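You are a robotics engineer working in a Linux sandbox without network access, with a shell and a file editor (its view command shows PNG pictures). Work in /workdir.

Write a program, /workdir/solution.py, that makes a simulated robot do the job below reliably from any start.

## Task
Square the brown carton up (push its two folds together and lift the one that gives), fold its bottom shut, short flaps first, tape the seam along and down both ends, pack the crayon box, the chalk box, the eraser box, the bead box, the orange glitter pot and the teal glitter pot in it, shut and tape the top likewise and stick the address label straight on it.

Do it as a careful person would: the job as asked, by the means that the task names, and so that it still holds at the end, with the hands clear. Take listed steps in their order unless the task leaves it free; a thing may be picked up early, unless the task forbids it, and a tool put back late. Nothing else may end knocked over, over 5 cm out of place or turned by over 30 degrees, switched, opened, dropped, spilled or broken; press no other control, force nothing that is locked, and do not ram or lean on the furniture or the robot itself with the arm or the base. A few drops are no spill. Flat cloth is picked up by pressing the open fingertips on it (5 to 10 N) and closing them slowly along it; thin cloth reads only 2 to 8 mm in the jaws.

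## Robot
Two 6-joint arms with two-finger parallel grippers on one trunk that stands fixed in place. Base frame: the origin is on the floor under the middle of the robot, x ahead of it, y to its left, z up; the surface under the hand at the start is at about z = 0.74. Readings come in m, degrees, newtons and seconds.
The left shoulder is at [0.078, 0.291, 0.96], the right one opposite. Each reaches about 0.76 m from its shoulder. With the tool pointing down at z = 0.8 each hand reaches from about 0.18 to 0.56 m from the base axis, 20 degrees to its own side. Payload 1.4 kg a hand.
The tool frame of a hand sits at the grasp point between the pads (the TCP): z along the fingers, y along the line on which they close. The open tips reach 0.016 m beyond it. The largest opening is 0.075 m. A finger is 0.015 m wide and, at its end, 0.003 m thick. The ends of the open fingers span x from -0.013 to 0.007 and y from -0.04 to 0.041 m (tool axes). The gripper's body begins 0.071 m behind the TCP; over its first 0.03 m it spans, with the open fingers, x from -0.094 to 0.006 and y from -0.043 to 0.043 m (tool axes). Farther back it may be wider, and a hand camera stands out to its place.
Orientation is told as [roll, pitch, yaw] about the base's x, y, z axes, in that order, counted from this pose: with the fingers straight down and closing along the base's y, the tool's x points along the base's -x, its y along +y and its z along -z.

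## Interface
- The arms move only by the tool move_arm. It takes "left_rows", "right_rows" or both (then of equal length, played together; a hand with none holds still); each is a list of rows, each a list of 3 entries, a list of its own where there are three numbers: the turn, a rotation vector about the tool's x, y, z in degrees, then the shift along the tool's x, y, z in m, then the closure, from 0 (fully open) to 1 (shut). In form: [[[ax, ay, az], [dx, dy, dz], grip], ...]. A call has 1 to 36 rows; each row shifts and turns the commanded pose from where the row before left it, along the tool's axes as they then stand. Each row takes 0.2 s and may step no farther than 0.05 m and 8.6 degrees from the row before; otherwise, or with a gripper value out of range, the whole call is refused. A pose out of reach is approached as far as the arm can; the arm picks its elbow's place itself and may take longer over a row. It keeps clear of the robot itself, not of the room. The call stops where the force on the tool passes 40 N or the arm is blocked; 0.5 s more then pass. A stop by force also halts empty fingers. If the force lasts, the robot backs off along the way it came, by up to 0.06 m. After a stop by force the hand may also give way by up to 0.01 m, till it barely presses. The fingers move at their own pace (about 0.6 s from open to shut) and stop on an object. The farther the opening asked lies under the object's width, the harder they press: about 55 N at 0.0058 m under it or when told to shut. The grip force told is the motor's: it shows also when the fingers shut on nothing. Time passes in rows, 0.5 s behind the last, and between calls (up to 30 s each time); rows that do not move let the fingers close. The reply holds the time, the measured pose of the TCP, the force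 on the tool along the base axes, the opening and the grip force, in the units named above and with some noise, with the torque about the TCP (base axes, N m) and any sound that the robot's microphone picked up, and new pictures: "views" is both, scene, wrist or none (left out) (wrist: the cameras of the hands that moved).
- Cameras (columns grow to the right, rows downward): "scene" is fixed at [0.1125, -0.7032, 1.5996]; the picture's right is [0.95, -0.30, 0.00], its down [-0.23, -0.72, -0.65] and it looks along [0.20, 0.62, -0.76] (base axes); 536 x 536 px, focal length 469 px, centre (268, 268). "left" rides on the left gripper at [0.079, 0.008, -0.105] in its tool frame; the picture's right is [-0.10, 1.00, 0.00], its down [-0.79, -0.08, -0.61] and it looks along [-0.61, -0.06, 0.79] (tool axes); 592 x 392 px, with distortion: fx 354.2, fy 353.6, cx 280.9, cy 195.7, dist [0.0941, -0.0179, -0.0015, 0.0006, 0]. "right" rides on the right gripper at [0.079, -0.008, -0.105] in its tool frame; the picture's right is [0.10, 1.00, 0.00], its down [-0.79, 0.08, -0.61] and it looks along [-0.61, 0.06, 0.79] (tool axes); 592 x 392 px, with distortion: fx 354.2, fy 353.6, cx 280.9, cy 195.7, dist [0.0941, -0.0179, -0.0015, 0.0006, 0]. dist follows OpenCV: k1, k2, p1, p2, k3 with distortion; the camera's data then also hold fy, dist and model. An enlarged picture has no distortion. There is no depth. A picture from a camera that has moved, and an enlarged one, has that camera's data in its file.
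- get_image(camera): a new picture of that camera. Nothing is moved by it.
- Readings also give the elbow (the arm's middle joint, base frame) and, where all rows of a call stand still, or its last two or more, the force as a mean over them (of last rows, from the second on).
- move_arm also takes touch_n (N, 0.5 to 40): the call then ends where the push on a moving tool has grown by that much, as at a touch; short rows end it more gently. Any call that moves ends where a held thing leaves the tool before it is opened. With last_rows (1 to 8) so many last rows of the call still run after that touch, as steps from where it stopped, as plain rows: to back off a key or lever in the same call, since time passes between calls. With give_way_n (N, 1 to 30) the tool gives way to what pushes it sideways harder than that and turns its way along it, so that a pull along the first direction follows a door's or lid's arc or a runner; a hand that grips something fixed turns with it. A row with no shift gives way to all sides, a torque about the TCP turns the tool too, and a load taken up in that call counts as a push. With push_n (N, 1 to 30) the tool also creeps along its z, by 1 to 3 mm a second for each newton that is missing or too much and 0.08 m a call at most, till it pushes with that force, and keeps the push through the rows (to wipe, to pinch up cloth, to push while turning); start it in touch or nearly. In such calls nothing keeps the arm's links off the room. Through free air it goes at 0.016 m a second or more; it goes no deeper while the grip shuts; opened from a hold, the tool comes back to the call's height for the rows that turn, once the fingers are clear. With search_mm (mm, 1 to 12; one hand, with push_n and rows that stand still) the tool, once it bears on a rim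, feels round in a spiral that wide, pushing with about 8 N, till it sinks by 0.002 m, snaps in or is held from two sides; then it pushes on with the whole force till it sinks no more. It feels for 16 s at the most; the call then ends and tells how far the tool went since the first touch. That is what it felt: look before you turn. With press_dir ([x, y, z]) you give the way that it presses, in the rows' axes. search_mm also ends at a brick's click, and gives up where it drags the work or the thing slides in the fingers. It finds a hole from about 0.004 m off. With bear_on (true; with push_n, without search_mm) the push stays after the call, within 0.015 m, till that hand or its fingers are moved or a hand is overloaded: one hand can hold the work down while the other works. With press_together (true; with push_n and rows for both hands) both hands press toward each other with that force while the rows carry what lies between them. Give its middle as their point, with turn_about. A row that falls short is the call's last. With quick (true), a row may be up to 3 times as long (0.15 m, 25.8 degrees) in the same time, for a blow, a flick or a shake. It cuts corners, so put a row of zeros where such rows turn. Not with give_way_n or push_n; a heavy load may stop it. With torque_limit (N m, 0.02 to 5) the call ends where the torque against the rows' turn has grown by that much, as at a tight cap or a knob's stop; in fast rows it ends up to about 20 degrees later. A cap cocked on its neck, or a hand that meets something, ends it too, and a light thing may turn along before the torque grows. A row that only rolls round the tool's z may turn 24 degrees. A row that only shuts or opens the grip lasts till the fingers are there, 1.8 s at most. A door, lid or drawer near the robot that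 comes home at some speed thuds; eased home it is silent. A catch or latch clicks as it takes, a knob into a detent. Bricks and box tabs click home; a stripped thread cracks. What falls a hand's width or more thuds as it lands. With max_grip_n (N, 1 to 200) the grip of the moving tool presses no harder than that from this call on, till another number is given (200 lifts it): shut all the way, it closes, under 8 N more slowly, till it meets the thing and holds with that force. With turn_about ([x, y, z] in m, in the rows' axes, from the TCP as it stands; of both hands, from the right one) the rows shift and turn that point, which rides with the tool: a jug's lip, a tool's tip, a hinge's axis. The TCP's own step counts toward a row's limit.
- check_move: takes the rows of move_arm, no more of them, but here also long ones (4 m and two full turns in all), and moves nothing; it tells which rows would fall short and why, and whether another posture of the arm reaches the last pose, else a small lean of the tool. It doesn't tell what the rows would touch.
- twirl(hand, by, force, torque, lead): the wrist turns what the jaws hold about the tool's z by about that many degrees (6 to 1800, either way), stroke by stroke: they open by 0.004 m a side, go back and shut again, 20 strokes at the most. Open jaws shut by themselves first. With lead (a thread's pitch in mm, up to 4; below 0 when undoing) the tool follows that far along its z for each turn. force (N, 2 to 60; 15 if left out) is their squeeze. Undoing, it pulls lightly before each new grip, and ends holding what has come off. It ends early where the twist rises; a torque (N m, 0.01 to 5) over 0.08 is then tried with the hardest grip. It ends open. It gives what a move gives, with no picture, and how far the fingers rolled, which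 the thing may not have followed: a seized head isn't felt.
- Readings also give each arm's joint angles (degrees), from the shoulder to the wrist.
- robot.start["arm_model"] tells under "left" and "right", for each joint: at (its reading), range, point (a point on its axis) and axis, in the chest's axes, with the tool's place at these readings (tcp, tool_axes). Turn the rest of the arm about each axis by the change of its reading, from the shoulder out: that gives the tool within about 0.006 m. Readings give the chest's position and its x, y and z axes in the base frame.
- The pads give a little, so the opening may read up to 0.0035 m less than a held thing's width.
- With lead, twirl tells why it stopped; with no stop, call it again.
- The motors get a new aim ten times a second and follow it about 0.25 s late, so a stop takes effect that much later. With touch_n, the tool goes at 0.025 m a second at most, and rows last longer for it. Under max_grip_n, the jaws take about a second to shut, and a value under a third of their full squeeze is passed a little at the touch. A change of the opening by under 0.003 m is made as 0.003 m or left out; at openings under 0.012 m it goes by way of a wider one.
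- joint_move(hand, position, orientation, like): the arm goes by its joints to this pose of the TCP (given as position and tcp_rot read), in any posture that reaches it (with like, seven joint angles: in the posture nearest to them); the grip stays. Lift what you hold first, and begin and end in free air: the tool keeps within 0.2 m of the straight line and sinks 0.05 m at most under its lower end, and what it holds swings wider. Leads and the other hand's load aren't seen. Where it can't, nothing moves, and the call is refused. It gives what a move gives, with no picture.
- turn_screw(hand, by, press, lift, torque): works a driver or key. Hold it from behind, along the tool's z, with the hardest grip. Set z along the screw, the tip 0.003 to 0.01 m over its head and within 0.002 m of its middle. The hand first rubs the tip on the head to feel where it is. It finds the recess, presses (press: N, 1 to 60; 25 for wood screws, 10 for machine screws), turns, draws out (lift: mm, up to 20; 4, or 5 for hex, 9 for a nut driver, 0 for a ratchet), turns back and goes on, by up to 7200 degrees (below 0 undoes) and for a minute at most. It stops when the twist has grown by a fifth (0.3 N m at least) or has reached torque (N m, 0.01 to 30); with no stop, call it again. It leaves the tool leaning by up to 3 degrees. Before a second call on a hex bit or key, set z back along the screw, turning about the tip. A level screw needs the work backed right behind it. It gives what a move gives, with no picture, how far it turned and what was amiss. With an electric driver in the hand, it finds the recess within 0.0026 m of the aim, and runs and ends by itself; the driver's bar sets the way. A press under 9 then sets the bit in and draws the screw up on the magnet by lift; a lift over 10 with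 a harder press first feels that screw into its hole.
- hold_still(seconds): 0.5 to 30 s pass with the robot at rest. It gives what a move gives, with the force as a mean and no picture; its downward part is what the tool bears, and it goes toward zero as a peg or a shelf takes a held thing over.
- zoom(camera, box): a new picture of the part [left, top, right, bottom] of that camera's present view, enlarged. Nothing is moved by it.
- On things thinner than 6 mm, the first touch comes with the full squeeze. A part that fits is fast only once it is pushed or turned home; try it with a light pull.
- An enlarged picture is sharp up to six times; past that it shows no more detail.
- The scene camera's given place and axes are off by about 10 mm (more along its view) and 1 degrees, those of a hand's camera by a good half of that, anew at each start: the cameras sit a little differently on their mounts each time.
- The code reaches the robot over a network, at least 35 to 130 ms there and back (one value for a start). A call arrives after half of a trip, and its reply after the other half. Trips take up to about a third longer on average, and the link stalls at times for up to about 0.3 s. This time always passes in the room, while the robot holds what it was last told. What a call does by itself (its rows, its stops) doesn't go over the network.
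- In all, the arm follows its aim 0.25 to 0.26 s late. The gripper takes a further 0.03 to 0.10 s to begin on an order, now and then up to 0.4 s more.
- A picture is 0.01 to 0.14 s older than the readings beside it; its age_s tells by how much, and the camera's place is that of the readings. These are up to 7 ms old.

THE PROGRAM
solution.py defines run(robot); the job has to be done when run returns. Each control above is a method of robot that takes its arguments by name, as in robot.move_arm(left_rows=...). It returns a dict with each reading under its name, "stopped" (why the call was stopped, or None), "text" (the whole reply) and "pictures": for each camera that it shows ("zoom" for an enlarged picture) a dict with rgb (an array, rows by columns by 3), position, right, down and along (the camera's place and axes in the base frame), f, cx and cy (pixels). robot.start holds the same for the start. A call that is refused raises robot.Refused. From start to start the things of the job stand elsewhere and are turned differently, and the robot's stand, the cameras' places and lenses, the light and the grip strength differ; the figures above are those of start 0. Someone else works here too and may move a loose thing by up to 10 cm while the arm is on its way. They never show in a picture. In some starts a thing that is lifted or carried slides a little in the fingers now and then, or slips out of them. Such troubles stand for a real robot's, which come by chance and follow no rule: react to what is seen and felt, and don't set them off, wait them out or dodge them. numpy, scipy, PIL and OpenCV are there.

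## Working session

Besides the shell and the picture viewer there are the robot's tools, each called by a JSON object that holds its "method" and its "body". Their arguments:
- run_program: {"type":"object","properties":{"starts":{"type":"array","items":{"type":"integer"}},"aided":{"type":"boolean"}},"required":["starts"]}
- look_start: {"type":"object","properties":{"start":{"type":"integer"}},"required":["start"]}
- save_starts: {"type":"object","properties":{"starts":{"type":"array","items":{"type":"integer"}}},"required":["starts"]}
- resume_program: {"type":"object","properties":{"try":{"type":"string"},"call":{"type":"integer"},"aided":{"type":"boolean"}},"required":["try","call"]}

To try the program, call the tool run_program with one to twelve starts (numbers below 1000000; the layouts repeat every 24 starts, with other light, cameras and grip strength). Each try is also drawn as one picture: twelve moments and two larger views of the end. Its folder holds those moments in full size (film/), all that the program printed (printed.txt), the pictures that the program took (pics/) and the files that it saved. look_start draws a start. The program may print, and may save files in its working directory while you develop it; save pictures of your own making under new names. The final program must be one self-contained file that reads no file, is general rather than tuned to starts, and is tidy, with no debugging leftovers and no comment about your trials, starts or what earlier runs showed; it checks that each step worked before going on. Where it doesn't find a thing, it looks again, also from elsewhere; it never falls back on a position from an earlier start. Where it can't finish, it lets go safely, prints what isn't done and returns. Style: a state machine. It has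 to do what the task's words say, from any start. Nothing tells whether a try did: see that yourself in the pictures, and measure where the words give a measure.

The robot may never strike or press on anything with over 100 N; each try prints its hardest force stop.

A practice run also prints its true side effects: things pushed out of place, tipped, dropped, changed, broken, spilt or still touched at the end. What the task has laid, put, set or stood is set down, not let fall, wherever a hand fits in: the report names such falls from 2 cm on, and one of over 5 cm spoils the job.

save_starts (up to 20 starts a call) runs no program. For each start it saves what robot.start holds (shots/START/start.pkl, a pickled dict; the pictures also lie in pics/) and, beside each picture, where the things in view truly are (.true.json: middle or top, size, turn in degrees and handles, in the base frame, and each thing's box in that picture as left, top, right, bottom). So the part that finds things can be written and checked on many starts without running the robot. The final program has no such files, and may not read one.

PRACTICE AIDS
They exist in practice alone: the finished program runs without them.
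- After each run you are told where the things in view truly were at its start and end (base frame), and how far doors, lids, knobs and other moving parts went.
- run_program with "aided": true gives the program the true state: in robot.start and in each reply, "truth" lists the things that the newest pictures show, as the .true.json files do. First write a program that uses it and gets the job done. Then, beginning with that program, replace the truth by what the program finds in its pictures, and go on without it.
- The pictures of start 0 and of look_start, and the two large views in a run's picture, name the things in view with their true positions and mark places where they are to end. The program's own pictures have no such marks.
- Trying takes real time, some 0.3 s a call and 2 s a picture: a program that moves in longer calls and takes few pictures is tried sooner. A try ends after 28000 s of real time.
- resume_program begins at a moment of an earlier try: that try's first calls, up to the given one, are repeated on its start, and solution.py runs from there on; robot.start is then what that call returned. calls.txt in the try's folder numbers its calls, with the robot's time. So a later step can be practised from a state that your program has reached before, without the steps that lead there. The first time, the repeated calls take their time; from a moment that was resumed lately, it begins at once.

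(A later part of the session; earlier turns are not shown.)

```bash
cd /workdir && cat src/a_head.py src/b_arm.py src/d_body.py
```

```text
"""Erect, tape, pack, close and label a carton with two soft arms.

The job is a state machine (class Job). The arms first calibrate themselves on the flat carton.
Lengths are in metres, angles in degrees, places in the robot's base frame.
"""
import re
from collections import namedtuple

import cv2
import numpy as np
from scipy import ndimage
from scipy.optimize import least_squares
from scipy.spatial.transform import Rotation

X, Y, Z = np.eye(3)
HANDS = ("left", "right")
SIDE = {"left": 1.0, "right": -1.0}
TABLE = 0.74


class Trouble(Exception):
    """A step did not work and could not be put right."""


# ---------------------------------------------------------------- geometry

def vec(*numbers):
    return np.array(numbers, float)


def norm(v):
    return float(np.linalg.norm(v))


def unit(v):
    return np.asarray(v, float) / (np.linalg.norm(v, axis=-1, keepdims=True) + 1e-12)


def dot(a, b):
    return (a * b).sum(-1)


def sin(degrees):
    return np.sin(np.radians(degrees))


def cos(degrees):
    return np.cos(np.radians(degrees))


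def angle_of(x, y):
    return np.degrees(np.arctan2(y, x))


def heading(v):
    return float(angle_of(v[0], v[1]))


def wrap(angle, period=360.0):
    return (angle + period / 2) % period - period / 2


def rot(axis, degrees):
    x, y, z = unit(axis)
    cross = np.array([[0, -z, y], [z, 0, -x], [-y, x, 0]])
    return np.eye(3) + sin(degrees) * cross + (1 - cos(degrees)) * cross @ cross


def rotvec(R):
    return np.degrees(Rotation.from_matrix(R).as_rotvec())


def from_rotvec(v):
    return rot(v, norm(v))


def axes(z, x=None, y=None):
    """Right-handed axes from the z axis and a hint for one of the others."""
    z = unit(z)
    y = unit(np.cross(z, x)) if x is not None else unit(np.asarray(y, float) - np.dot(y, z) * z)
    return np.column_stack([np.cross(y, z), y, z])


class Pose(namedtuple("Pose", "p R")):
    """A place and a turn. `a @ b` chains poses, `a @ points` maps points out of the frame."""

    def __matmul__(self, other):
        if isinstance(other, Pose):
            return Pose(self.p + self.R @ other.p, self.R @ other.R)
        return self.p + np.asarray(other, float) @ self.R.T

    def inverse(self):
        return Pose(-self.R.T @ self.p, self.R.T)

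    def local(self, points):
        return (np.asarray(points, float) - self.p) @ self.R

    def shifted(self, by):
        return Pose(self.p + by, self.R)

    def turned(self, R, about):
        return Pose(about + R @ (self.p - about), R @ self.R)

    def toward(self, other, part):
        turn = from_rotvec(part * rotvec(self.R.T @ other.R))
        return Pose(self.p + part * (other.p - self.p), self.R @ turn)

    @property
    def yaw(self):
        return heading(self.R[:, 0])


def stack(poses):
    return Pose(np.array([pose.p for pose in poses]), np.array([pose.R for pose in poses]))


def level(x, y, z, yaw):
    return Pose(vec(x, y, z), rot(Z, yaw))


Block = namedtuple("Block", "pose half")


def block(frame, low, high):
    """The box between two corners of a frame."""
    low, high = np.asarray(low, float), np.asarray(high, float)
    return Block(Pose(frame @ ((low + high) / 2), frame.R), np.abs(high - low) / 2)


def distance_to(box, points):
    beyond = np.abs(box.pose.local(points)) - box.half
    return np.linalg.norm(np.maximum(beyond, 0), axis=-1) + np.minimum(beyond.max(-1), 0)


BASE = level(0, 0, 0, 0)


# ---------------------------------------------------------------- the arms

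DOWN = np.diag([-1.0, 1.0, -1.0])
TIP = vec(-0.003, 0, 0.016)
WIDEST = 0.075
LIMITS = vec((-148, 173), (-88, 118), (2, 175), (-88, 88), (2, 178), (-118, 118))
FRICTION = vec(0.25, 1.05, 0.9, 1.05, 0.95, 0.9)
WIND_UP = 0.075
STIFFNESS = np.radians(vec(80, 80, 80, 10, 10, 10))

# An arm's errors: joint zeros, shift and tilt of its foot, sag of four joints under their load,
# shift and tilt of its camera. The usual values, and how far they may lie from them.
USUAL_ERRORS = vec(0, 0, .3, 1.2, .8, 0, .006, 0, 0, 0, -.8, 0, .06, .04, .45, .9, 0, 0, 0, 0, 0, 0)
ERROR_SPREAD = vec(.3, .8, .6, 1.5, 1.5, 6, .006, .005, .005, .5, .6, .3, .06, .08, .2, .4,
                   .005, .005, .005, .45, .45, .45)

# Balls that cover the hand, in the tool's axes: x, y, z, radius.
FINGER_BALLS = vec((-.003, .002, .008, .008), (-.002, .004, -.008, .008), (-.017, .004, -.009, .008),
                   (-.005, .008, -.026, .011), (-.029, .007, -.028, .011), (-.008, .012, -.05, .014),
                   (-.042, .011, -.045, .013), (-.063, .011, -.055, .012), (-.082, .011, -.061, .011))
TIP_BALLS = [9, 10, 11, 18, 19, 20]
PALM_BALLS = vec(*[(x, y, -.086, .017) for x in (-.009, -.044, -.079) for y in (-.031, 0, .031)],
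                 (-.044, 0, -.125, .036), (-.082, 0, -.118, .018), (.018, 0, -.122, .011),
                 (.046, 0, -.12, .011), (.082, 0, -.116, .021))


def chain(hand, q):
    """Tool places, tool axes, points along the links and joint loads for rows of joint angles."""
    s = SIDE[hand]
    q = np.atleast_2d(q)[:, :, None]
    out = cos(q[:, 0]) * X - s * sin(q[:, 0]) * Y
    across = np.cross(Z, out)

    def pitched(angle):
        return cos(angle) * out - sin(angle) * Z, sin(angle) * out + cos(angle) * Z

    shoulder = vec(.06, .3 * s, .96) + .02 * out
    elbow = shoulder + .264 * pitched(q[:, 1])[1]
    ahead, above = pitched(q[:, 1] + q[:, 2] - 90)
    wrist = elbow + .245 * ahead + .06 * above
    link, up = pitched(q[:, 1] + q[:, 2] + q[:, 3] - 90)
    knuckle = wrist + .074 * link
    swing, roll = s * (q[:, 4] - 90), -s * q[:, 5]
    z = cos(swing) * link + sin(swing) * across
    side = cos(swing) * across - sin(swing) * link
    x = sin(roll) * side - cos(roll) * up
    p = knuckle + .1663 * z + .044 * x
    masses = [(1, 1.47, (shoulder + elbow) / 2), (2, .98, (elbow + wrist) / 2),
              (3, .47, .3 * wrist + .7 * knuckle), (4, 1.0, knuckle + .052 * z)]
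    joints = [(1, shoulder, across), (2, elbow, across), (3, wrist, across), (4, knuckle, s * up)]
    loads = [sum((np.cross(middle - at, -9.81 * mass * Z) * axis).sum(1)
                 for link_number, mass, middle in masses if link_number >= number)
             for number, at, axis in joints]
    links = [shoulder, elbow, elbow + .06 * above, wrist, knuckle, knuckle + .055 * up]
    return p, np.stack([x, np.cross(z, x), z], -1), np.stack(links, 1), np.stack(loads, 1)


def joint_angles(hand, pose):
    """The joint angles (elbow up) of one or many tool poses; beyond reach the elbow leaves its range."""
    s = SIDE[hand]
    x, z = pose.R[..., 0], pose.R[..., 2]
    knuckle = pose.p - .1663 * z - .044 * x - vec(.06, .3 * s, .96)
    out = unit(knuckle * vec(1, 1, 0))
    across = np.cross(Z, out)
    link = unit(z - dot(z, across)[..., None] * across)
    wrist = knuckle - .074 * link - .02 * out
    upper, fore = .264, np.hypot(.245, .06)
    span = (dot(wrist, wrist) - upper ** 2 - fore ** 2) / (2 * upper * fore)
    bend = np.degrees(np.arccos(np.clip(span, -1, 1)))
    q2 = angle_of(wrist[..., 2], dot(wrist, out)) - angle_of(upper + fore * cos(bend), fore * sin(bend))
    q3 = bend + angle_of(.245, .06) - 100 * np.maximum(span - 1, 0)
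    q4 = wrap(angle_of(dot(link, out), -link[..., 2]) - q2 - q3 + 90)
    q5 = 90 + s * angle_of(dot(z, link), dot(z, across))
    under = np.cross(across, link)
    q6 = -s * angle_of(dot(under, x), dot(np.cross(under, x), z))
    return np.stack([-s * angle_of(out[..., 0], out[..., 1]), q2, q3, q4, q5, q6], -1)


def levers(hand, q, point):
    """Joint torques (rows) for a newton along each base axis (columns) at a point of the tool."""
    p, R, _, _ = chain(hand, q + .01 * np.vstack([np.zeros(6), np.eye(6)]))
    places = p + R @ point
    return (places[1:] - places[0]) / np.radians(.01)


def room_in_joints(q):
    """Degrees left to the nearest joint stop, to a straight elbow or to a locked wrist."""
    q = np.asarray(q)
    stops = np.minimum(q - LIMITS[:, 0], LIMITS[:, 1] - q).min(-1)
    return np.minimum(stops, np.minimum(q[..., 2] - 24, 78 - np.abs(q[..., 4] - 90)))


def foot_error(hand, errors):
    foot, tilt = vec(.06, .3 * SIDE[hand], .919), from_rotvec(errors[9:12])
    return Pose(foot - tilt @ foot + errors[6:9], tilt)


def joint_errors(hand, q, errors):
    return errors[:6] + np.pad(errors[12:16] * chain(hand, q)[3], ((0, 0), (1, 1)))


def true_chain(hand, q, errors):
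    """Where the tool and the links really are at these motor angles."""
    p, R, links, _ = chain(hand, q + joint_errors(hand, q, errors))
    foot = foot_error(hand, errors)
    return foot @ p, foot.R @ R, foot @ links


def read_pose(reply, hand):
    turn = Rotation.from_euler("xyz", reply[hand + "_tcp_rot"], degrees=True).as_matrix()
    return Pose(np.array(reply[hand + "_position"], float), turn @ DOWN)


def pointing(toward, tilt, roll=0.0):
    """Tool axes: straight down, then tilted so that the fingers point toward a heading, then rolled."""
    return rot(Z, toward) @ rot(Y, -tilt) @ DOWN @ rot(Z, roll)


def tip_at(point, R):
    """The tool pose that puts the middle between the fingertips at a point."""
    return Pose(np.asarray(point, float) - R @ TIP, R)


def drawn_back(pose, distance):
    return pose.shifted(-distance * pose.R[:, 2])


def closure(width):
    return float(np.clip(1 - width / WIDEST, 0, 1))


class Arm:
    """One arm: its calibration, its last readings and what it was last told."""

    def __init__(self, hand, reply):
        self.hand = hand
        self.errors = USUAL_ERRORS.copy()
        self.sent = read_pose(reply, hand)
        self.q = self.aim = joint_angles(hand, self.sent)
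        self.lead = self.bias = np.zeros(6)
        self.force, self.presses_at = np.zeros(3), TIP
        self.weight, self.weight_at = 0.0, TIP
        self.width = reply[hand + "_gripper_width"]
        self.grip = closure(self.width)
        self.load = np.zeros((0, 4))
        picture = reply["pictures"][hand]
        self.mount = self.sent.inverse() @ Camera(picture).pose

    def read(self, reply):
        self.q = joint_angles(self.hand, read_pose(reply, self.hand))
        self.width = reply[self.hand + "_gripper_width"]

    def pose_at(self, q):
        p, R, _ = true_chain(self.hand, q, self.errors)
        return Pose(p[0], R[0])

    @property
    def strain(self):
        """How far each motor is behind its command."""
        return self.aim + self.lead + self.bias - self.q

    def bias_for(self, q, force):
        """How far beyond these angles the soft motors must be sent to bear the load and press."""
        if not self.weight and not force.any():
            return np.zeros(6)
        return (levers(self.hand, q, self.presses_at) @ force
                + levers(self.hand, q, self.weight_at)[:, 2] * self.weight) / STIFFNESS

    def force_for(self, deflection):
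        """The force at the pressing point that best explains so much give in the motors."""
        per_newton = levers(self.hand, self.q, self.presses_at) / STIFFNESS[:, None]
        return np.linalg.lstsq(per_newton / FRICTION[:, None], deflection / FRICTION, rcond=None)[0]

    @property
    def felt(self):
        """The force with which the hand presses."""
        return self.force_for(self.strain - self.bias_for(self.q, np.zeros(3)))

    @property
    def wanting(self):
        """The further force that would bring the hand to its aim."""
        return self.force_for(self.aim - self.q + WIND_UP * self.strain)

    @property
    def pose(self):
        return self.pose_at(self.q - WIND_UP * self.strain)

    @property
    def aimed(self):
        return self.pose_at(self.aim)

    @property
    def tip(self):
        return self.pose @ TIP

    def angles(self, pose):
        """The motor angles that really bring the tool to a pose, or to each of a stack of poses."""
        foot = foot_error(self.hand, self.errors).inverse()
        q = joint_angles(self.hand, Pose(foot @ pose.p, foot.R @ pose.R))
        return q - joint_errors(self.hand, q.reshape(-1, 6), self.errors).reshape(q.shape)

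    def room(self, *poses):
        return float(room_in_joints(self.angles(stack(poses))).min())

    def balls(self, q, width=None):
        """Middles (rows by balls by 3) and radii of balls that cover the arm and its load."""
        p, R, links = true_chain(self.hand, q, self.errors)
        finger = FINGER_BALLS + vec(0, (self.width if width is None else width) / 2, 0, 0)
        tool = np.vstack([finger, finger * vec(1, -1, 1, 1), PALM_BALLS, self.load])
        spots = [(0, 1, .5, .05), (0, 1, .8, .05), (1, 2, .3, .06), (2, 3, .25, .04), (2, 3, .5, .04),
                 (2, 3, .75, .04), (2, 3, 1, .045), (3, 4, 1, .038), (4, 5, 1, .04)]
        along = np.stack([links[:, a] + part * (links[:, b] - links[:, a]) for a, b, part, _ in spots], 1)
        middles = np.concatenate([along, p[:, None] + np.einsum("nij,kj->nki", R, tool[:, :3])], 1)
        return middles, np.r_[[spot[3] for spot in spots], tool[:, 3]]


# ---------------------------------------------------------------- moving and looking

STAND = block(BASE, (-.16, -.44, .5), (.16, .44, .935))
MAST = block(BASE, (-.16, -.05, .8), (-.03, .05, 1.7))
CLUTTER = block(BASE, (.15, -1, .5), (1.2, 1, .80))
PARK = {hand: Pose(vec(.24, .56 * SIDE[hand], .95), rot(Z, 40 * SIDE[hand]) @ DOWN) for hand in HANDS}
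TABLE_TOP = block(BASE, (.15, -1, .5), (1.2, 1, TABLE))
ELBOW_ROOM, FREE_AIR = .025, .022
FREE = np.zeros(3)
ATTITUDES = np.array([pointing(toward, tilt, roll) for toward in range(-120, 121, 20) for tilt in (12, 24, 36, 48, 60)
                      for roll in range(-180, 180, 30)])


class Body:
    """Both arms and the cameras, worked in true coordinates."""

    def __init__(self, robot):
        self.robot = robot
        self.arms = {hand: Arm(hand, robot.start) for hand in HANDS}
        self.left, self.right = self.arms["left"], self.arms["right"]
        self.scene = Camera(robot.start["pictures"]["scene"])
        self.scene.rgb = self.scene.rgb[:, :, :1]
        self.scene_error = BASE
        self.gains = {name: np.ones(3) for name in HANDS + ("scene",)}
        self.things = {"card": block(BASE, (.64, -.4, .7), (1.2, .4, 1.08))}
        self.random = np.random.default_rng(1)
        self.interrupted = None

    def read(self, reply):
        for arm in self.arms.values():
            arm.read(reply)
        return reply

    def other(self, hand):
        return self.right if hand == "left" else self.left

    def play(self, paths, **options):
        """Run rows of (motor angles, grip, force) for one or both hands; tell whether all of them ran.

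        Each joint is told a little more than wanted, to make up for its friction."""
        count = max(len(path) for path in paths.values())
        commands = {hand: [] for hand in paths}
        for hand, path in paths.items():
            arm = self.arms[hand]
            aim, lead = arm.aim, arm.lead
            for q, grip, force in list(path) + [path[-1]] * (count - len(path)):
< truncated lines 400-437 >
...nd), arm.q, np.zeros(3)
                arm.lead = arm.bias = np.zeros(6)
        return not self.interrupted

    def move(self, left=None, right=None, speed=.15, spin=35, **options):
        """Take the hands through poses in straight lines, in step with each other.

        An entry is a pose, a grip, a force to press with, or a tuple of these."""
        ways = {hand: way if isinstance(way, list) else [way]
                for hand, way in (("left", left), ("right", right)) if way is not None}
        paths = {hand: [] for hand in ways}
        now = {hand: [self.arms[hand].aimed, self.arms[hand].grip, self.arms[hand].force] for hand in ways}
        for k in range(max(len(way) for way in ways.values())):
            goals = {hand: list(now[hand]) for hand in ways}
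            for hand, way in ways.items():
                entry = way[min(k, len(way) - 1)]
                for part in entry if type(entry) is tuple else [entry]:
                    goals[hand][0 if isinstance(part, Pose) else 1 + np.ndim(part)] = part
            rows = int(max(max(norm(goals[hand][0].p - now[hand][0].p) / speed,
                               norm(rotvec(now[hand][0].R.T @ goals[hand][0].R)) / spin,
                               norm(goals[hand][2] - now[hand][2]) / 12)
                           for hand in ways) * 5 - 1e-3) + 1
            for hand, (goal, grip, force) in goals.items():
                start, _, before = now[hand]
                paths[hand] += [(self.arms[hand].angles(start.toward(goal, part)), grip,
                                 before + part * (force - before)) for part in np.arange(1, rows + 1) / rows]
            now = goals
        for hand, path in paths.items():
            if room_in_joints([row[0] for row in path]).min() < min(-3, room_in_joints(self.arms[hand].aim) - 1):
                raise Trouble(f"the {hand} arm cannot reach")
        return self.play(paths, **options)

    def settle(self, *hands, within=.0015, tries=3):
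        """In free air, work off what friction and load have left of the way."""
        for _ in range(tries):
            paths = {}
            for arm in (self.arms[hand] for hand in hands):
                pose, aimed = arm.pose, arm.aimed
                if norm(pose.p - aimed.p) + .002 * norm(rotvec(pose.R.T @ aimed.R)) > within + .001:
                    short = arm.aim - arm.q + WIND_UP * arm.strain
                    way = np.sign(short)
                    enough = np.maximum(way * arm.lead + np.abs(short), np.minimum(
                        .85 * FRICTION, way * arm.strain + 1.7 * FRICTION))
                    arm.lead = np.where(np.abs(short) > .12, way * np.minimum(enough, 4 + arm.weight), arm.lead)
                    paths[arm.hand] = [(arm.aim, arm.grip, arm.force)] * 2
            if not paths or not self.play(paths):
                return

    def bear(self, hand, way, most=5.0, speed=.06):
        """Go through (pose, force) steps against something that yields, pressing harder where the hand lags."""
        more = np.zeros(3)
        for pose, force in way:
            self.move(**{hand: (pose, force + more)}, speed=speed)
            more = more + .7 * self.arms[hand].wanting
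            more *= min(1, most / (norm(more) + 1e-9))
            arms("bear %s %s" % (ints(force), ints(more)), [hand])

    def wait(self, seconds):
        self.read(self.robot.hold_still(seconds=seconds))

    def clearance(self, hand, q, obstacles, partner=None, width=None, touched=()):
        """For each row of motor angles, the least distance of the arm and its load from things.

        Only the fingertips may meet what is `touched`; `partner` is the other arm's motor angles."""
        middles, radii = self.arms[hand].balls(q, width)
        gaps = [(distance_to(box, middles) - radii).min(1) for box in obstacles]
        gaps += [np.delete(distance_to(box, middles) - radii, TIP_BALLS, 1).min(1) + .004 for box in touched]
        gaps += [(distance_to(box, middles[:, 4:]) - radii[4:]).min(1) for box in (STAND, MAST)]
        own = np.linalg.norm(middles[:, 9:, None] - middles[:, None, :3], axis=-1)
        gaps.append((own - radii[9:, None] - radii[:3]).min((1, 2)) - .04)
        if partner is not None:
            theirs, their_radii = self.other(hand).balls(partner)
            apart = np.linalg.norm(middles[:, :, None] - theirs[0], axis=-1)
            gaps.append((apart - radii[:, None] - their_radii).min((1, 2)) - ELBOW_ROOM)
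        return np.min(gaps, 0)

    def ease(self, hand, poses, obstacles=(), **more):
        """For a stack of poses: the room at each, in degrees or millimetres, whichever is less."""
        q = self.arms[hand].angles(poses)
        room = room_in_joints(q)
        hopeful = room > -5
        if hopeful.any():
            room[hopeful] = np.minimum(room[hopeful], 1000 * self.clearance(hand, q[hopeful], obstacles, **more) + 5)
        return room

    def easiest(self, hand, ways, obstacles=(), **more):
        """For ways of equally many poses: the least room on each."""
        poses = stack([pose for way in ways for pose in way])
        return self.ease(hand, poses, obstacles, **more).reshape(len(ways), -1).min(1)

    def orient(self, hand, steps, partner=None, width=0.0):
        """Tool poses that lead the fingertips through steps (point, obstacles, touched things) with
        the most room and the least turning. Returns them with the least room on the way."""
        quaternions = Rotation.from_matrix(ATTITUDES).as_quat()
        turning = (np.degrees(2 * np.arccos(np.minimum(np.abs(quaternions @ quaternions.T), 1))) / 8) ** 2
        total, rooms, before = None, [], []
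        for k, (point, obstacles, touched) in enumerate(steps):
            rooms.append(self.ease(hand, tip_at(point, ATTITUDES), obstacles, width=width, touched=touched,
                                   partner=None if partner is None else partner[k]))
            through = np.zeros((1, len(ATTITUDES))) if total is None else total[:, None] + turning
            before.append(through.argmin(0))
            total = through.min(0) + np.maximum(14 - rooms[-1], 0) ** 2
        chosen = [int(total.argmin())]
        for links in before[:0:-1]:
            chosen.insert(0, int(links[chosen[0]]))
        return ([tip_at(step[0], ATTITUDES[k]) for step, k in zip(steps, chosen)],
                min(room[k] for room, k in zip(rooms, chosen)))

    def orient_both(self, steps):
        """The same for both hands at once, each keeping out of the other's way."""
        plans = []
        for order in (HANDS, HANDS[::-1]):
            ways, rooms, partner = {}, {}, None
            for hand in order + order[:1]:
                ways[hand], rooms[hand] = self.orient(hand, steps[hand], partner)
                partner = self.arms[hand].angles(stack(ways[hand]))
            plans.append((ways, min(rooms.values())))
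        return max(plans, key=lambda plan: plan[1])

    @property
    def outlines(self):
        """What a hand in free air keeps away from."""
        return [CLUTTER, *(getattr(thing, "hull", thing) for thing in self.things.values())]

    @property
    def solids(self):
        """The same in detail, for a hand that is in among it."""
        return [TABLE_TOP, *(part for thing in self.things.values() for part in getattr(thing, "panels", [thing]))]

    def way_out(self, hand, q, width=None):
        """Motor angles of a short straight way from these angles into free air."""
        arm, more = self.arms[hand], dict(partner=self.other(hand).q, width=width)
        if self.clearance(hand, q[None], self.outlines, **more)[0] > FREE_AIR:
            return q[None]
        pose, count = arm.pose_at(q), 1500
        mix, scatter, length = self.random.uniform((0, 0, .015), (1, 1, .2), (count, 3)).T[:, :, None]
        shift = length * unit(mix * Z - (1 - mix) * pose.R[:, 2] + .5 * scatter * self.random.normal(size=(count, 3)))
        turn = 2.5 * length * scatter * self.random.normal(size=(count, 3))

        def angles(chosen, parts):
            R = Rotation.from_rotvec((turn[chosen, None] * parts[:, None] ** 2).reshape(-1, 3)).as_matrix()
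            tips = pose @ TIP + (shift[chosen, None] * parts[:, None]).reshape(-1, 3)
            return arm.angles(tip_at(tips, R @ pose.R))

        least_room = min(3.0, room_in_joints(q))
        ends = angles(np.arange(count), np.ones(1))
        lack = np.maximum(FREE_AIR - self.clearance(hand, ends, self.outlines, **more),
                          .01 * (least_room - room_in_joints(ends))).clip(0)
        cost = length[:, 0] + .1 * np.linalg.norm(turn, axis=1) + 20 * lack
        chosen, parts = np.argsort(cost)[:160], np.linspace(0, 1, 11)
        ways = angles(chosen, parts)
        gaps = self.clearance(hand, ways, self.solids, **more).reshape(len(chosen), -1)
        wanted = np.minimum(.015, gaps[:, :1] + .25 * length[chosen] * parts)
        lack = np.maximum(wanted - gaps, .01 * (least_room - room_in_joints(ways).reshape(gaps.shape))).max(1)
        best = np.argmin(cost[chosen] + 20 * lack)
        if lack[best] > .004 or cost[chosen[best]] > .25: log("way_out", hand, "lack %.3f cost %.2f start %.3f" % (lack[best], cost[chosen[best]], gaps[0, 0]))
        return ways.reshape(len(chosen), -1, 6)[best]

    def route(self, hand, start, goal, width=None):
        """Motor angles of a way through free air: straight, or by one or two stops."""
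        more = dict(obstacles=self.outlines, partner=self.other(hand).q, width=width)
        ends = np.array([start, goal])
        at_ends = self.clearance(hand, ends, **more) - .003
        room = min(3.0, *room_in_joints(ends))

        def shortfall(stops):
            q = np.vstack([np.linspace(a, b, int(np.abs(b - a).max() / 2.5) + 2) for a, b in zip(stops, stops[1:])])
            wanted = np.minimum(.03, (at_ends + .0007 * np.abs(q[:, None] - ends).max(-1)).min(1))
            return max((wanted - self.clearance(hand, q, **more)).max(), .01 * (room - room_in_joints(q).min()))

        ways = [[start, goal]]
        for k in range(400):
            spread = vec(20, 22, 22, 25, 18, 10) * (.2 + k / 200)
            parts = [self.random.uniform(.15, .85)] if k % 2 else [.15, .85]
            lifted = spread * (self.random.normal(size=6) - vec(0, .7, .2, .3, 0, 0))
            ways.append([start] + [start + part * (goal - start) + lifted
                                   + .4 * spread * self.random.normal(size=6) for part in parts] + [goal])
        ways.sort(key=lambda stops: sum(norm((b - a) * vec(2, 2, 2, 1, 1, .5)) for a, b in zip(stops, stops[1:])))
        best, least = None, np.inf
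        for k in range(1200):
            stops = ways[k] if k < len(ways) else [start, *(
                stop + 5 * self.random.normal(size=6) for stop in (best if len(best) > 2 else ways[1])[1:-1]), goal]
            lack = shortfall(stops)
            if lack < least:
                best, least = stops, lack
            if least <= .00001 * k:
                return best
        raise Trouble(f"no free way for the {hand} arm")

    def leave(self, hand):
        """Draw the hand out from among things."""
        return self.follow(hand, [(self.way_out(hand, self.arms[hand].aim), .45, self.arms[hand].grip)])

    def travel(self, hand, pose, grip=None, pace=1.0):
        """Go to a pose through free air, round whatever is in the way."""
        arm = self.arms[hand]
        goal = arm.angles(pose)
        if room_in_joints(goal) < -3:
            raise Trouble(f"the {hand} arm cannot reach")
        width = None if grip is None else WIDEST * (1 - grip)
        out, into = self.way_out(hand, arm.aim), self.way_out(hand, goal, width)[::-1]
        across = self.route(hand, out[-1], into[0], None if grip is None else max(width, arm.width))
        grip = arm.grip if grip is None else grip
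        return self.follow(hand, [(out, .45, arm.grip), (np.array(across), pace, grip), (into, .45, grip)])

    def follow(self, hand, legs):
        """Run legs of (stops, pace, grip), straight in the motors' angles from stop to stop."""
        path = []
        for stops, pace, grip in legs:
            if len(stops) < 2:
                continue
            q = np.vstack([np.linspace(a, b, 12, endpoint=False) for a, b in zip(stops, stops[1:])] + [stops[-1]])
            p, R, _, _ = chain(hand, q)
            turns = Rotation.from_matrix(R[:-1].transpose(0, 2, 1) @ R[1:]).magnitude()
            rows = np.max([np.linalg.norm(np.diff(p, axis=0), axis=1) / .042, np.degrees(turns) / 7.5,
                           np.abs(np.diff(q, axis=0)).max(1) / 11], 0) / pace
            rows = np.r_[0, np.cumsum(rows)]
            times = np.r_[np.linspace(0, rows[-1], int(rows[-1]) + 2)[1:], rows[-1]]
            path += [(vec(*(np.interp(t, rows, joint) for joint in q.T)), grip, FREE) for t in times]
        return not path or self.play({hand: path})

    def approach(self, hand, pose, grip=None, back=.05):
        """Travel to where a straight run along the fingers leads to the pose."""
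        for _ in range(3):
            if self.travel(hand, drawn_back(pose, back), grip):
                return self.settle(hand)
        raise Trouble(f"the {hand} arm is held up: {self.interrupted}")

    def park(self, *hands):
        for hand in hands:
            if norm(self.arms[hand].aimed.p - PARK[hand].p) > .03:
                self.travel(hand, PARK[hand])

    def eye(self, hand):
        """The true pose of a hand's camera in the tool's axes."""
        arm = self.arms[hand]
        return Pose(arm.mount.p + arm.errors[16:19], from_rotvec(arm.errors[19:22]) @ arm.mount.R)

    def look(self, name, around=None, size=.25):
        """A picture, enlarged round a point if one is given, in the table's usual colours."""
        if around is None:
            picture = self.robot.get_image(camera=name)["pictures"][name]
        else:
            seen = self.scene.placed(self.scene_error @ self.scene.pose)
            rows, columns = seen.rgb.shape[:2]
            half = min(seen.f[0] * size / norm(around - seen.pose.p), rows / 2 - 1)
            u, v = np.clip(seen.project(around), half, vec(columns, rows) - half - 1)
            box = [int(u - half), int(v - half), int(u + half), int(v + half)]
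            picture = self.robot.zoom(camera=name, box=box)["pictures"]["zoom"]
        camera = Camera(picture)
        gains = colour_gains(camera.rgb)
        if gains is not None:
            self.gains[name] = gains
        camera.rgb = camera.rgb * self.gains[name].astype(np.float32)
        if name == "scene":
            return camera.placed(self.scene_error @ camera.pose)
        return camera.placed(self.arms[name].pose @ self.eye(name))

    def viewpoint(self, hand, target, distance, R, rise=.15):
        """The tool pose with these axes whose camera has the target over the fingertips."""
        eye = self.eye(hand)
        return Pose(target - R @ (eye @ (distance * unit(vec(0, -rise, 1)))), R)
```

```bash
cd /workdir && sed -n 36,82p src/d_body.py; cat src/f_carton.py src/h_job.py dev/devlib.py dev/gunlib.py dev/clamplib.py dev/b.sh dev/l.sh dev/off.py
```

```text
        return self.right if hand == "left" else self.left

    def play(self, paths, **options):
        """Run rows of (motor angles, grip, force) for one or both hands; tell whether all of them ran.

        Each joint is told a little more than wanted, to make up for its friction."""
        count = max(len(path) for path in paths.values())
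        commands = {hand: [] for hand in paths}
        for hand, path in paths.items():
            arm = self.arms[hand]
            aim, lead = arm.aim, arm.lead
            for q, grip, force in list(path) + [path[-1]] * (count - len(path)):
                pushed = np.clip(lead + 4 * (q - aim), np.minimum(lead, -FRICTION), np.maximum(lead, FRICTION))
                aim, lead, bias = q, pushed, arm.bias_for(q, force)
                p, R, _, _ = chain(hand, np.clip(aim + lead + bias, LIMITS[:, 0] + .5, LIMITS[:, 1] - .5))
                commands[hand].append((Pose(p[0], R[0]), grip, aim, lead, bias, force))
        steps, origins = {hand: [] for hand in paths}, []
        for k in range(count):
            spans = {hand: (commands[hand][k - 1][0] if k else self.arms[hand].sent, commands[hand][k][0])
                     for hand in paths}
            parts = int(max(max(norm(b.p - a.p) / .0495, norm(rotvec(a.R.T @ b.R)) / 8.5)
                            for a, b in spans.values())) + 1
            origins += [k] * parts
            for hand, (a, b) in spans.items():
                steps[hand] += [(a.toward(b, (n + 1) / parts),) + commands[hand][k][1:] for n in range(parts)]
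        for first in range(0, len(origins), 36):
            if self.send({hand: rows[first:first + 36] for hand, rows in steps.items()}, options):
                continue
            emptied = re.search(r"row (\d+).*the held thing left", self.interrupted)
            if not emptied:
                return False
            done = origins[min(first + int(emptied.group(1)), len(origins)) - 1]
            return self.play({hand: path[min(done, len(path) - 1):] for hand, path in paths.items()}, **options)
        return True

    def send(self, steps, options):
        arguments = dict(options)
        for hand, rows in steps.items():
            arm = self.arms[hand]
            arguments[hand + "_rows"] = []
            for pose, arm.grip, arm.aim, arm.lead, arm.bias, arm.force in rows:
                step = arm.sent.inverse() @ pose
                arguments[hand + "_rows"].append([rotvec(step.R).tolist(), step.p.tolist(), float(arm.grip)])
                arm.sent = pose
        reply = self.read(self.robot.move_arm(**arguments))
        self.interrupted = reply["stopped"] or ("out of reach" if "out of reach" in reply["text"] else None)
        if self.interrupted:


# ---------------------------------------------------------------- the opened carton

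LONG, SHORT, FLAP, SKIN = .2135, .1535, .075, .0018
NEAR, FAR, RIGHT, LEFT = range(4)
HINGE_HEIGHT = (.0425, .0425, .0465, .0465)
HALF_WIDTH = (SHORT / 2, SHORT / 2, LONG / 2, LONG / 2)
SLIT = .0035


class Carton(namedtuple("Carton", "pose corner upper lower")):
    """The carton about its middle: x along the long walls, z toward the flaps being worked on.

    `corner` is the angle between its walls. `upper` and `lower` hold the angles of the flaps at the
    two ends (0 open, 90 shut), named as they stand for taping: the short ones NEAR and FAR, then
    the long ones RIGHT and LEFT."""

    def hinge(self, side, end=1):
        """A flap's hinge: x points into the carton, z along the open flap."""
        across = SHORT / 2 * vec(cos(self.corner), sin(self.corner), 0)
        place, yaw = [(-LONG / 2 * X, self.corner - 90), (LONG / 2 * X, self.corner + 90),
                      (-across, 90), (across, -90)][side]
        turn = rot(Z, yaw) if end > 0 else rot(Z, yaw) @ rot(X, 180)
        return self.pose @ Pose(place + end * HINGE_HEIGHT[side] * Z, turn)

    def flap_frame(self, side, end=1, angle=None):
        angle = (self.upper if end > 0 else self.lower)[side] if angle is None else angle
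        return self.hinge(side, end) @ Pose(np.zeros(3), rot(Y, angle))

    def flap(self, side, end=1, angle=None):
        half = HALF_WIDTH[side] - SLIT
        return block(self.flap_frame(side, end, angle), (-SKIN, -half, 0), (SKIN, half, FLAP))

    def wall(self, side):
        half = HALF_WIDTH[side]
        return block(self.hinge(side), (-SKIN, -half, -2 * HINGE_HEIGHT[side]), (SKIN, half, 0))

    @property
    def walls(self):
        return [self.wall(side) for side in range(4)]

    @property
    def panels(self):
        return self.walls + [self.flap(side, end) for end in (1, -1) for side in range(4)]

    @property
    def hull(self):
        """The smallest box along its own axes that holds it."""
        points = self.pose.local(np.vstack([corners_of(panel) for panel in self.panels]))
        return block(self.pose, points.min(0), points.max(0))

    def on_flap(self, side, angle, radius=.055, along=0.0):
        """Where a fingertip is when it bears on the outside of an upper flap."""
        return self.flap_frame(side, 1, angle) @ vec(-.004, along, radius)

    def folded(self, sides, angle):
        return self._replace(upper=tuple(angle if side in sides else was for side, was in enumerate(self.upper)))


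OPEN, SHUT = (0.0,) * 4, (90.0,) * 4
CORNERS = vec(*[(x, y, z) for x in (-1, 1) for y in (-1, 1) for z in (-1, 1)])


def corners_of(box):
    return box.pose @ (CORNERS * box.half)


def standing(x, y, yaw, corner=90.0, upper=OPEN, lower=OPEN):
    """The carton standing on its lower flaps, open or shut."""
    height = HINGE_HEIGHT[LEFT] + (FLAP if lower == OPEN else SKIN)
    return Carton(level(x, y, TABLE + height, yaw), corner, upper, lower)


def fold_steps(carton, sides, angles, radius=.055):
    """For two opposite flaps, the steps of the fingertips that fold them, starting clear of them."""
    steps = {side: [] for side in sides}
    for k, angle in enumerate([angles[0]] + list(angles)):
        bent = carton.folded(sides, angle)
        others = [bent.flap(side) for side in range(4) if side not in sides and bent.upper[side] < 60]
        for side in sides:
            point = bent.on_flap(side, angle, radius) - (k == 0) * .025 * bent.flap_frame(side).R[:, 0]
            steps[side].append((point, others, [bent.flap(side), bent.wall(side)]))
    return steps

# ---------------------------------------------------------------- the job

class Job:
    """The state machine. Each state does one step, checks it and names the next state."""

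    def __init__(self, robot):
        self.body = Body(robot)
        self.flat = None

    def find_carton(self):
        body = self.body
        body.move(left=0.0, right=0.0)
        body.park("left", "right")
        for name in ("scene", "left", "right"):
            if name != "scene":
                R = rot(Z, -25 * SIDE[name]) @ rot(Y, 10) @ DOWN
                body.travel(name, body.viewpoint(name, vec(.45, .05, TABLE), .42, R))
            camera = body.look(name)
            if name != "scene":
                body.park(name)
            flat = spot_flat(camera)
            if flat is not None:
                self.flat = facing_of_flat(body.look(name, flat.p) if name == "scene" else camera, flat)
            if self.flat is not None:
                return "calibrate"
        raise Trouble("the flat carton is not to be seen")

    def calibrate(self):
        body = self.body
        sightings = {}
        for hand, arm in body.arms.items():
            sightings[hand] = []
            for pose in calibration_poses(body, hand, self.flat, 11):
                body.travel(hand, pose)
                body.wait(.5)
                camera = body.look(hand)
                edges = aligned_on_flat(camera, self.flat)
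                if edges is not None:
                    sightings[hand].append(Sighting(arm.q - WIND_UP * arm.strain, camera, edges))
            body.park(hand)
        camera = body.look("scene", self.flat.p)
        edges = aligned_on_flat(camera, self.flat)
        scene = [] if edges is None else [Sighting(None, camera, edges)]
        self.flat, misfits = calibrate(body, self.flat, sightings, scene)
        log("calibrated", {h: len(s) for h, s in sightings.items()}, np.round(misfits, 1), self.flat.p, self.flat.yaw)
        return None

# ======== development harness
import base64, pickle, time, traceback, zlib, inspect
np.set_printoptions(precision=3, suppress=True, linewidth=220)
LOG = open('log.txt', 'w')
def log(*a):
    print(*a, file=LOG, flush=True)
RESUME = None
class Spy:
    def __init__(self, robot, calls=0):
        self._r = robot; self.start = robot.start; self.Refused = robot.Refused; self.calls = calls; self.truth = {}; self.clock = robot.start.get('clock', 0); self.job = None; self.verbose = False; self.last = robot.start
        self.note(robot.start)
    def note(self, r):
        self.clock = r.get('clock', self.clock)
        for t in r.get('truth') or []:
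            self.truth[t['name']] = dict(t, call=self.calls)
        if 'left_position' in r: self.last = r
    def __getattr__(self, name):
        f = getattr(self._r, name)
        def call(**k):
            r = f(**k); self.calls += 1; self.note(r)
            extra = [l for l in r['text'].split('\n') if name not in ('zoom', 'get_image') and not l.startswith(('left_', 'right_', 'chest', 'clock', 'left joints allow', 'right joints allow', 'truth'))]
            if r['stopped'] or extra: log('  #%d t%.0f %s !!' % (self.calls, self.clock, name), r['stopped'] or '', ' ; '.join(extra)[:300])
            return r
        return call
SPY = None
def arms(tag='', hands=HANDS):
    b = SPY.job.body
    log('#%d t%.0f %s' % (SPY.calls, SPY.clock, tag), ' | '.join('%s %s e%s r%s f%s w%.0f' % (h[0], ints(1000 * b.arms[h].tip), ints(1000 * (b.arms[h].tip - b.arms[h].aimed @ TIP)), ints(rotvec(b.arms[h].pose.R @ b.arms[h].aimed.R.T)), ints(b.arms[h].felt), 1000*b.arms[h].width) for h in hands))
def ints(v):
    return '(' + ','.join('%d' % round(x) for x in v) + ')'
def carton_truth(tag=''):
    s = ''; T = SPY.truth
    for n, t in sorted(T.items(), key=lambda kv: kv[0].split()[::-1]):
        if n.startswith('brown carton') and 'now' in t and t['call'] == SPY.calls:
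            w = n.split()[2:]; s += ' %s%s:%.0f' % (dict(back='K', front='F', left='L', right='R')[w[0]], w[1][0], t['now'])
    b = T.get('brown carton inside', {}); c = T.get('brown carton', {})
    log('   #%d %s' % (SPY.calls, tag), s, 'in', ints(1000 * vec(*b['top'])), b.get('yaw'), ('F %s tilt %s' % (ints(1000 * vec(*c['centre'])), c.get('tilt')) if c.get('call') == SPY.calls else ''))
def snap(tag='', at=None, size=.25, cam='scene'):
    c = SPY.job.body.look(cam, at, size) if at is not None else SPY.job.body.look(cam)
    carton_truth(tag); keep(c, tag); return c
def keep(c, tag=''):
    cv2.imwrite('s%04d_%s.jpg' % (SPY.calls, str(tag).replace(' ', '_')), np.clip(c.rgb, 0, 255).astype(np.uint8)[..., ::-1], [1, 92])
def plain(o):
    return o
def checkpoint(state):
    job = SPY.job; r = job.body.robot; job.body.robot = None
    def pack(o):
        if isinstance(o, tuple) and hasattr(o, '_fields'): return ('__nt__', type(o).__name__, [pack(v) for v in o])
        if isinstance(o, dict): return {k: pack(v) for k, v in o.items()}
        if isinstance(o, list): return [pack(v) for v in o]
        if isinstance(o, tuple): return ('__t__', [pack(v) for v in o])
        if hasattr(o, '__dict__') and type(o).__name__ in globals(): return ('__o__', type(o).__name__, pack(o.__dict__))
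        return o
    scene_rgb = job.body.scene.rgb; job.body.scene.rgb = np.zeros(scene_rgb.shape, np.uint8)
    open('ck_%04d_%s.pkl' % (SPY.calls, state), 'wb').write(zlib.compress(pickle.dumps((SPY.calls, state, pack(job), SPY.truth))))
    job.body.robot = r
    log('== %s #%d t%.0f wall %.0f' % (state, SPY.calls, SPY.clock, time.time() - T0))
def unpack_state(o):
    if isinstance(o, dict): return {k: unpack_state(v) for k, v in o.items()}
    if isinstance(o, list): return [unpack_state(v) for v in o]
    if isinstance(o, tuple):
        if o[0] == '__nt__': return globals()[o[1]](*unpack_state(o[2]))
        if o[0] == '__t__': return tuple(unpack_state(o[1]))
        x = object.__new__(globals()[o[1]]); x.__dict__.update(unpack_state(o[2])); return x
    return o
def begin(robot):
    global SPY, T0
    T0 = time.time()
    if RESUME:
        calls, state, packed, truth = pickle.loads(zlib.decompress(base64.b64decode(RESUME)))
        SPY = Spy(robot, calls); job = unpack_state(packed); job.body.robot = SPY; SPY.truth = {**truth, **SPY.truth}
        job.body.left, job.body.right = job.body.arms['left'], job.body.arms['right']
        for a in job.body.arms.values():
            for k, v in dict(bias=np.zeros(6), force=np.zeros(3), presses_at=TIP, weight=0., weight_at=TIP).items(): a.__dict__.setdefault(k, v)
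        if 'things' not in job.body.__dict__: job.body.things = {'card': job.body.obstacles['card']}
        if 'left_position' in robot.start: job.body.read(robot.start)
    else:
        SPY = Spy(robot); job = Job(SPY); state = 'find_carton'
    SPY.job = job
    return job, state
def drive(job, state, until=()):
    while state and state not in until:
        checkpoint(state)
        state = getattr(job, state)()
    return state
def run(robot):
    job, state = begin(robot)
    try:
        experiment(job, job.body, state)
    except Exception:
        log(traceback.format_exc()); print('failed:', traceback.format_exc()[-120:])
    log('end #%d t%.0f wall %.0f' % (SPY.calls, SPY.clock, time.time() - T0))
def now(part):
    return SPY.truth['brown carton ' + part]['now']
def fresh(name):
    t = SPY.truth.get(name); return t is not None and t['call'] == SPY.calls
def tube_truth(guess, theta=None):
    """Fit the tube's centre frame (x A->C, y to top flaps, z front->back) to the truth of the newest picture."""
    L, S = .2135, .1535
    T = {n[13:]: t for n, t in SPY.truth.items() if n.startswith('brown carton') and t['call'] == SPY.calls and 'centre' in t}
    ths = [t['now'] if n.split()[0] != 'back' else 180 - t['now'] for n, t in T.items() if n.endswith('wall')]
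    th = ths[0] if ths else theta
    d = vec(cos(th), 0, sin(th)); n_ = vec(sin(th), 0, -cos(th))
    walls = {'front': (-S / 2 * d, Z, .0465), 'back': (S / 2 * d, -Z, .0465), 'left': (-L / 2 * X, n_, .0425), 'right': (L / 2 * X, -n_, .0425)}
    a, b, flaps = [], [], {}
    for n, t in T.items():
        w = n.split() or ['front', 'wall']; c, inw, h = walls[w[0]]
        if w[1] != 'wall':
            s = 1 if w[1] == 'top' else -1; f = t['now']; flaps[w[0][0].upper().replace('B', 'K') + w[1][0]] = f
            c = c + s * Y * (h + .0375 * cos(f)) + inw * .0375 * sin(f)
        a.append(c); b.append(t['centre'])
    a, b = np.array(a), np.array(b)
    at = lambda x: Pose(guess.p + x[:3], from_rotvec(x[3:]) @ guess.R)
    fit = least_squares(lambda x: np.r_[(at(x) @ a - b).ravel(), 1e-6 * x[3:]], np.zeros(6))
    P = at(fit.x); log('    tube', ints(1000 * P.p), 'yaw %.0f axis %s th %.0f n%d res %.1f' % (P.yaw, ints(100 * P.R[:, 1]), th, len(a), 1000 * np.abs(fit.fun).max()))
    return P, th, flaps
def true_carton(guess, tag='', size=.25):
    """snapshot + Carton (z toward the bottom flaps) from the truth"""
    snap(tag, guess.pose.p + .03 * Z, size)
    T, th, f = tube_truth(guess.pose @ Pose(np.zeros(3), rot(X, -90)), guess.corner)
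    up = tuple(f.get(k + 'b', a) for k, a in zip('LRFK', guess.upper)); lo = tuple(f.get(k + 't', a) for k, a in zip('LRFK', guess.lower))
    return Carton(T @ Pose(np.zeros(3), rot(X, 90)), th, up, lo)
def upright(C): return C._replace(pose=level(*C.pose.p, C.pose.yaw))
ROLLER=vec(.137,-.051,.029)
def gun_grip(rev,al=0,x=-.055):
    return tip_at(vec(x,-.017,.005),rot(Y,-al)@rot(Z,180*rev)@DOWN)
def gun_true():
    t=SPY.truth['red tape gun']; log('   gun',t['call'],t['centre'],t['yaw'],t['tilt'],t.get('handles')); return t
def gun_on(B,x,z,lam):
    R=np.column_stack([-(sin(lam)*X+cos(lam)*Z),-(cos(lam)*X-sin(lam)*Z),Y])
    return B@Pose(vec(x,0,z)-R@ROLLER,R)
def take(body,P,grip=1):
    up=P.shifted(.07*Z); body.travel('right',up,.35); body.move(right=P.shifted(.025*Z)); body.settle('right'); body.move(right=P,speed=.05); body.settle('right',tries=1); arms('at',['right'])
    body.move(right=[1,1,1,1]); arms('shut',['right'])
GUN_BALLS=vec((.137,-.051,.012,.016),(.137,-.051,.044,.016),(.105,-.035,.028,.03),(.032,.009,.028,.06),(-.09,-.017,.029,.02),(-.135,-.017,.029,.02))
def holding(r,H):
    r.held=H; r.weight=4.3; r.weight_at=H@vec(.02,0,.028); r.presses_at=H@ROLLER; r.load=np.c_[H@GUN_BALLS[:,:3],GUN_BALLS[:,3]]
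def clamp_pose(c,n,l,beta,s):
    R=axes(cos(beta)*n+sin(beta)*l,x=s*(sin(beta)*n-cos(beta)*l))
    return Pose(c-R@vec(.006 if s>0 else -.012,0,.016),R)
def tube_true():
    t=SPY.truth['brown carton']; return level(t['centre'][0],t['centre'][1],TABLE+.0787,t['yaw'])
def parts(tag=''):
    log('    ',tag,' '.join('%s%s%s'%(n.split()[2][0].upper() if n.split()[2]!='back' else 'K',n.split()[3][0],ints(1000*vec(*t['centre']))) for n,t in sorted(SPY.truth.items()) if n.startswith('brown carton') and n.endswith('wall') and t['call']==SPY.calls))
def turn_path(T,E,ks,half=vec(.1085,.1213,.0787)):
    out=[]
    for k in ks:
        P=T.toward(E,k); low=np.abs(P.R[2])@half
        out.append(Pose(vec(P.p[0],P.p[1],TABLE+low+(.02 if 0<k<1 else 0)),P.R))
    return out
def plan_clamp(body,T,E):
    opts=[(be,s,ph) for be,s in ((20,-1),(32,-1),(20,1),(32,1),(45,1),(58,1)) for ph in range(20,101,10)]
    W=turn_path(T,E,np.linspace(0,1,5)); out={}
    for h in HANDS:
        holds=[clamp_pose(vec(-.1085*SIDE[h],0,.012 if h=='left' else .025),X*SIDE[h],-cos(ph)*Z+sin(ph)*Y,be,s) for be,s,ph in opts]
        e=body.ease(h,[[P@H for P in W] for H in holds],[block(BASE,(0,-1,.5),(1,1,.74))]); k=e.argmax(); out[h]=holds[k]; log(h,opts[k],round(e[k]))
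    return out['left'],out['right']
#!/bin/bash
# usage: dev/b.sh experiment.py [checkpoint.pkl] ; builds solution.py with the dev harness
cd /workdir; cat src/*.py > tmp/lib.py; cat src/*.py dev/devlib.py "$1" > solution.py
if [ -n "$2" ]; then echo "RESUME = '$(base64 -w0 $2)'" >> solution.py; echo "resume: $2"; fi
python3 -m py_compile solution.py
#!/bin/bash
# show log of newest run and montage of its snapshots: dev/l.sh cols scale [glob...]
cd /workdir; d=$(dev/last.sh); cd $d; echo $d; python3 /workdir/dev/short.py log.txt
c=${1:-3}; s=${2:-0.7}; shift; shift
if [ $# -gt 0 ]; then f=$(for g in "$@"; do ls s*$g*.jpg; done); else f=$(ls s*.jpg); fi
rm -f /workdir/tmp/m.png; [ -n "$f" ] && python3 /workdir/dev/mont.py /workdir/tmp/m.png $c $s $f
import sys,json,glob,pickle; sys.path.insert(0,'/workdir/tmp')
from lib import *
np.set_printoptions(precision=3, suppress=True, linewidth=200)
class FakeRobot:
    def __init__(s,n=12): s.start=pickle.load(open('/workdir/shots/%d/start.pkl'%n,'rb'))
def fake_body():
    b=Body(FakeRobot())
    for h,a in b.arms.items(): a.q=a.aim=a.angles(PARK[h])
    return b
def truth(n):
    T={}
    for f in sorted(glob.glob('/workdir/shots/%d/pics/*.true.json'%n)):
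        j=json.load(open(f))
        for t in (j['things'] if isinstance(j,dict) else j): T[t['name']]=t
    return T
def log(*a): print(*a)
def ints(v): return '(' + ','.join('%d' % round(x) for x in v) + ')'
import lib; lib.log=log
def why(b,h,poses,obstacles=(),width=None):
    out=[]
    for P in poses:
        q=b.arms[h].angles(P); m,r=b.arms[h].balls(q[None],width); s='j%s:%.0f'%(ints(q),room_in_joints(q))
        if len(obstacles):
            d=np.array([distance_to(o,m[0])-r for o in obstacles]); k=np.unravel_index(d.argmin(),d.shape); s+=' o%d b%d %.0f'%(k[0],k[1],1000*d.min())
        out.append(s)
    print('   ',' | '.join(out))
```

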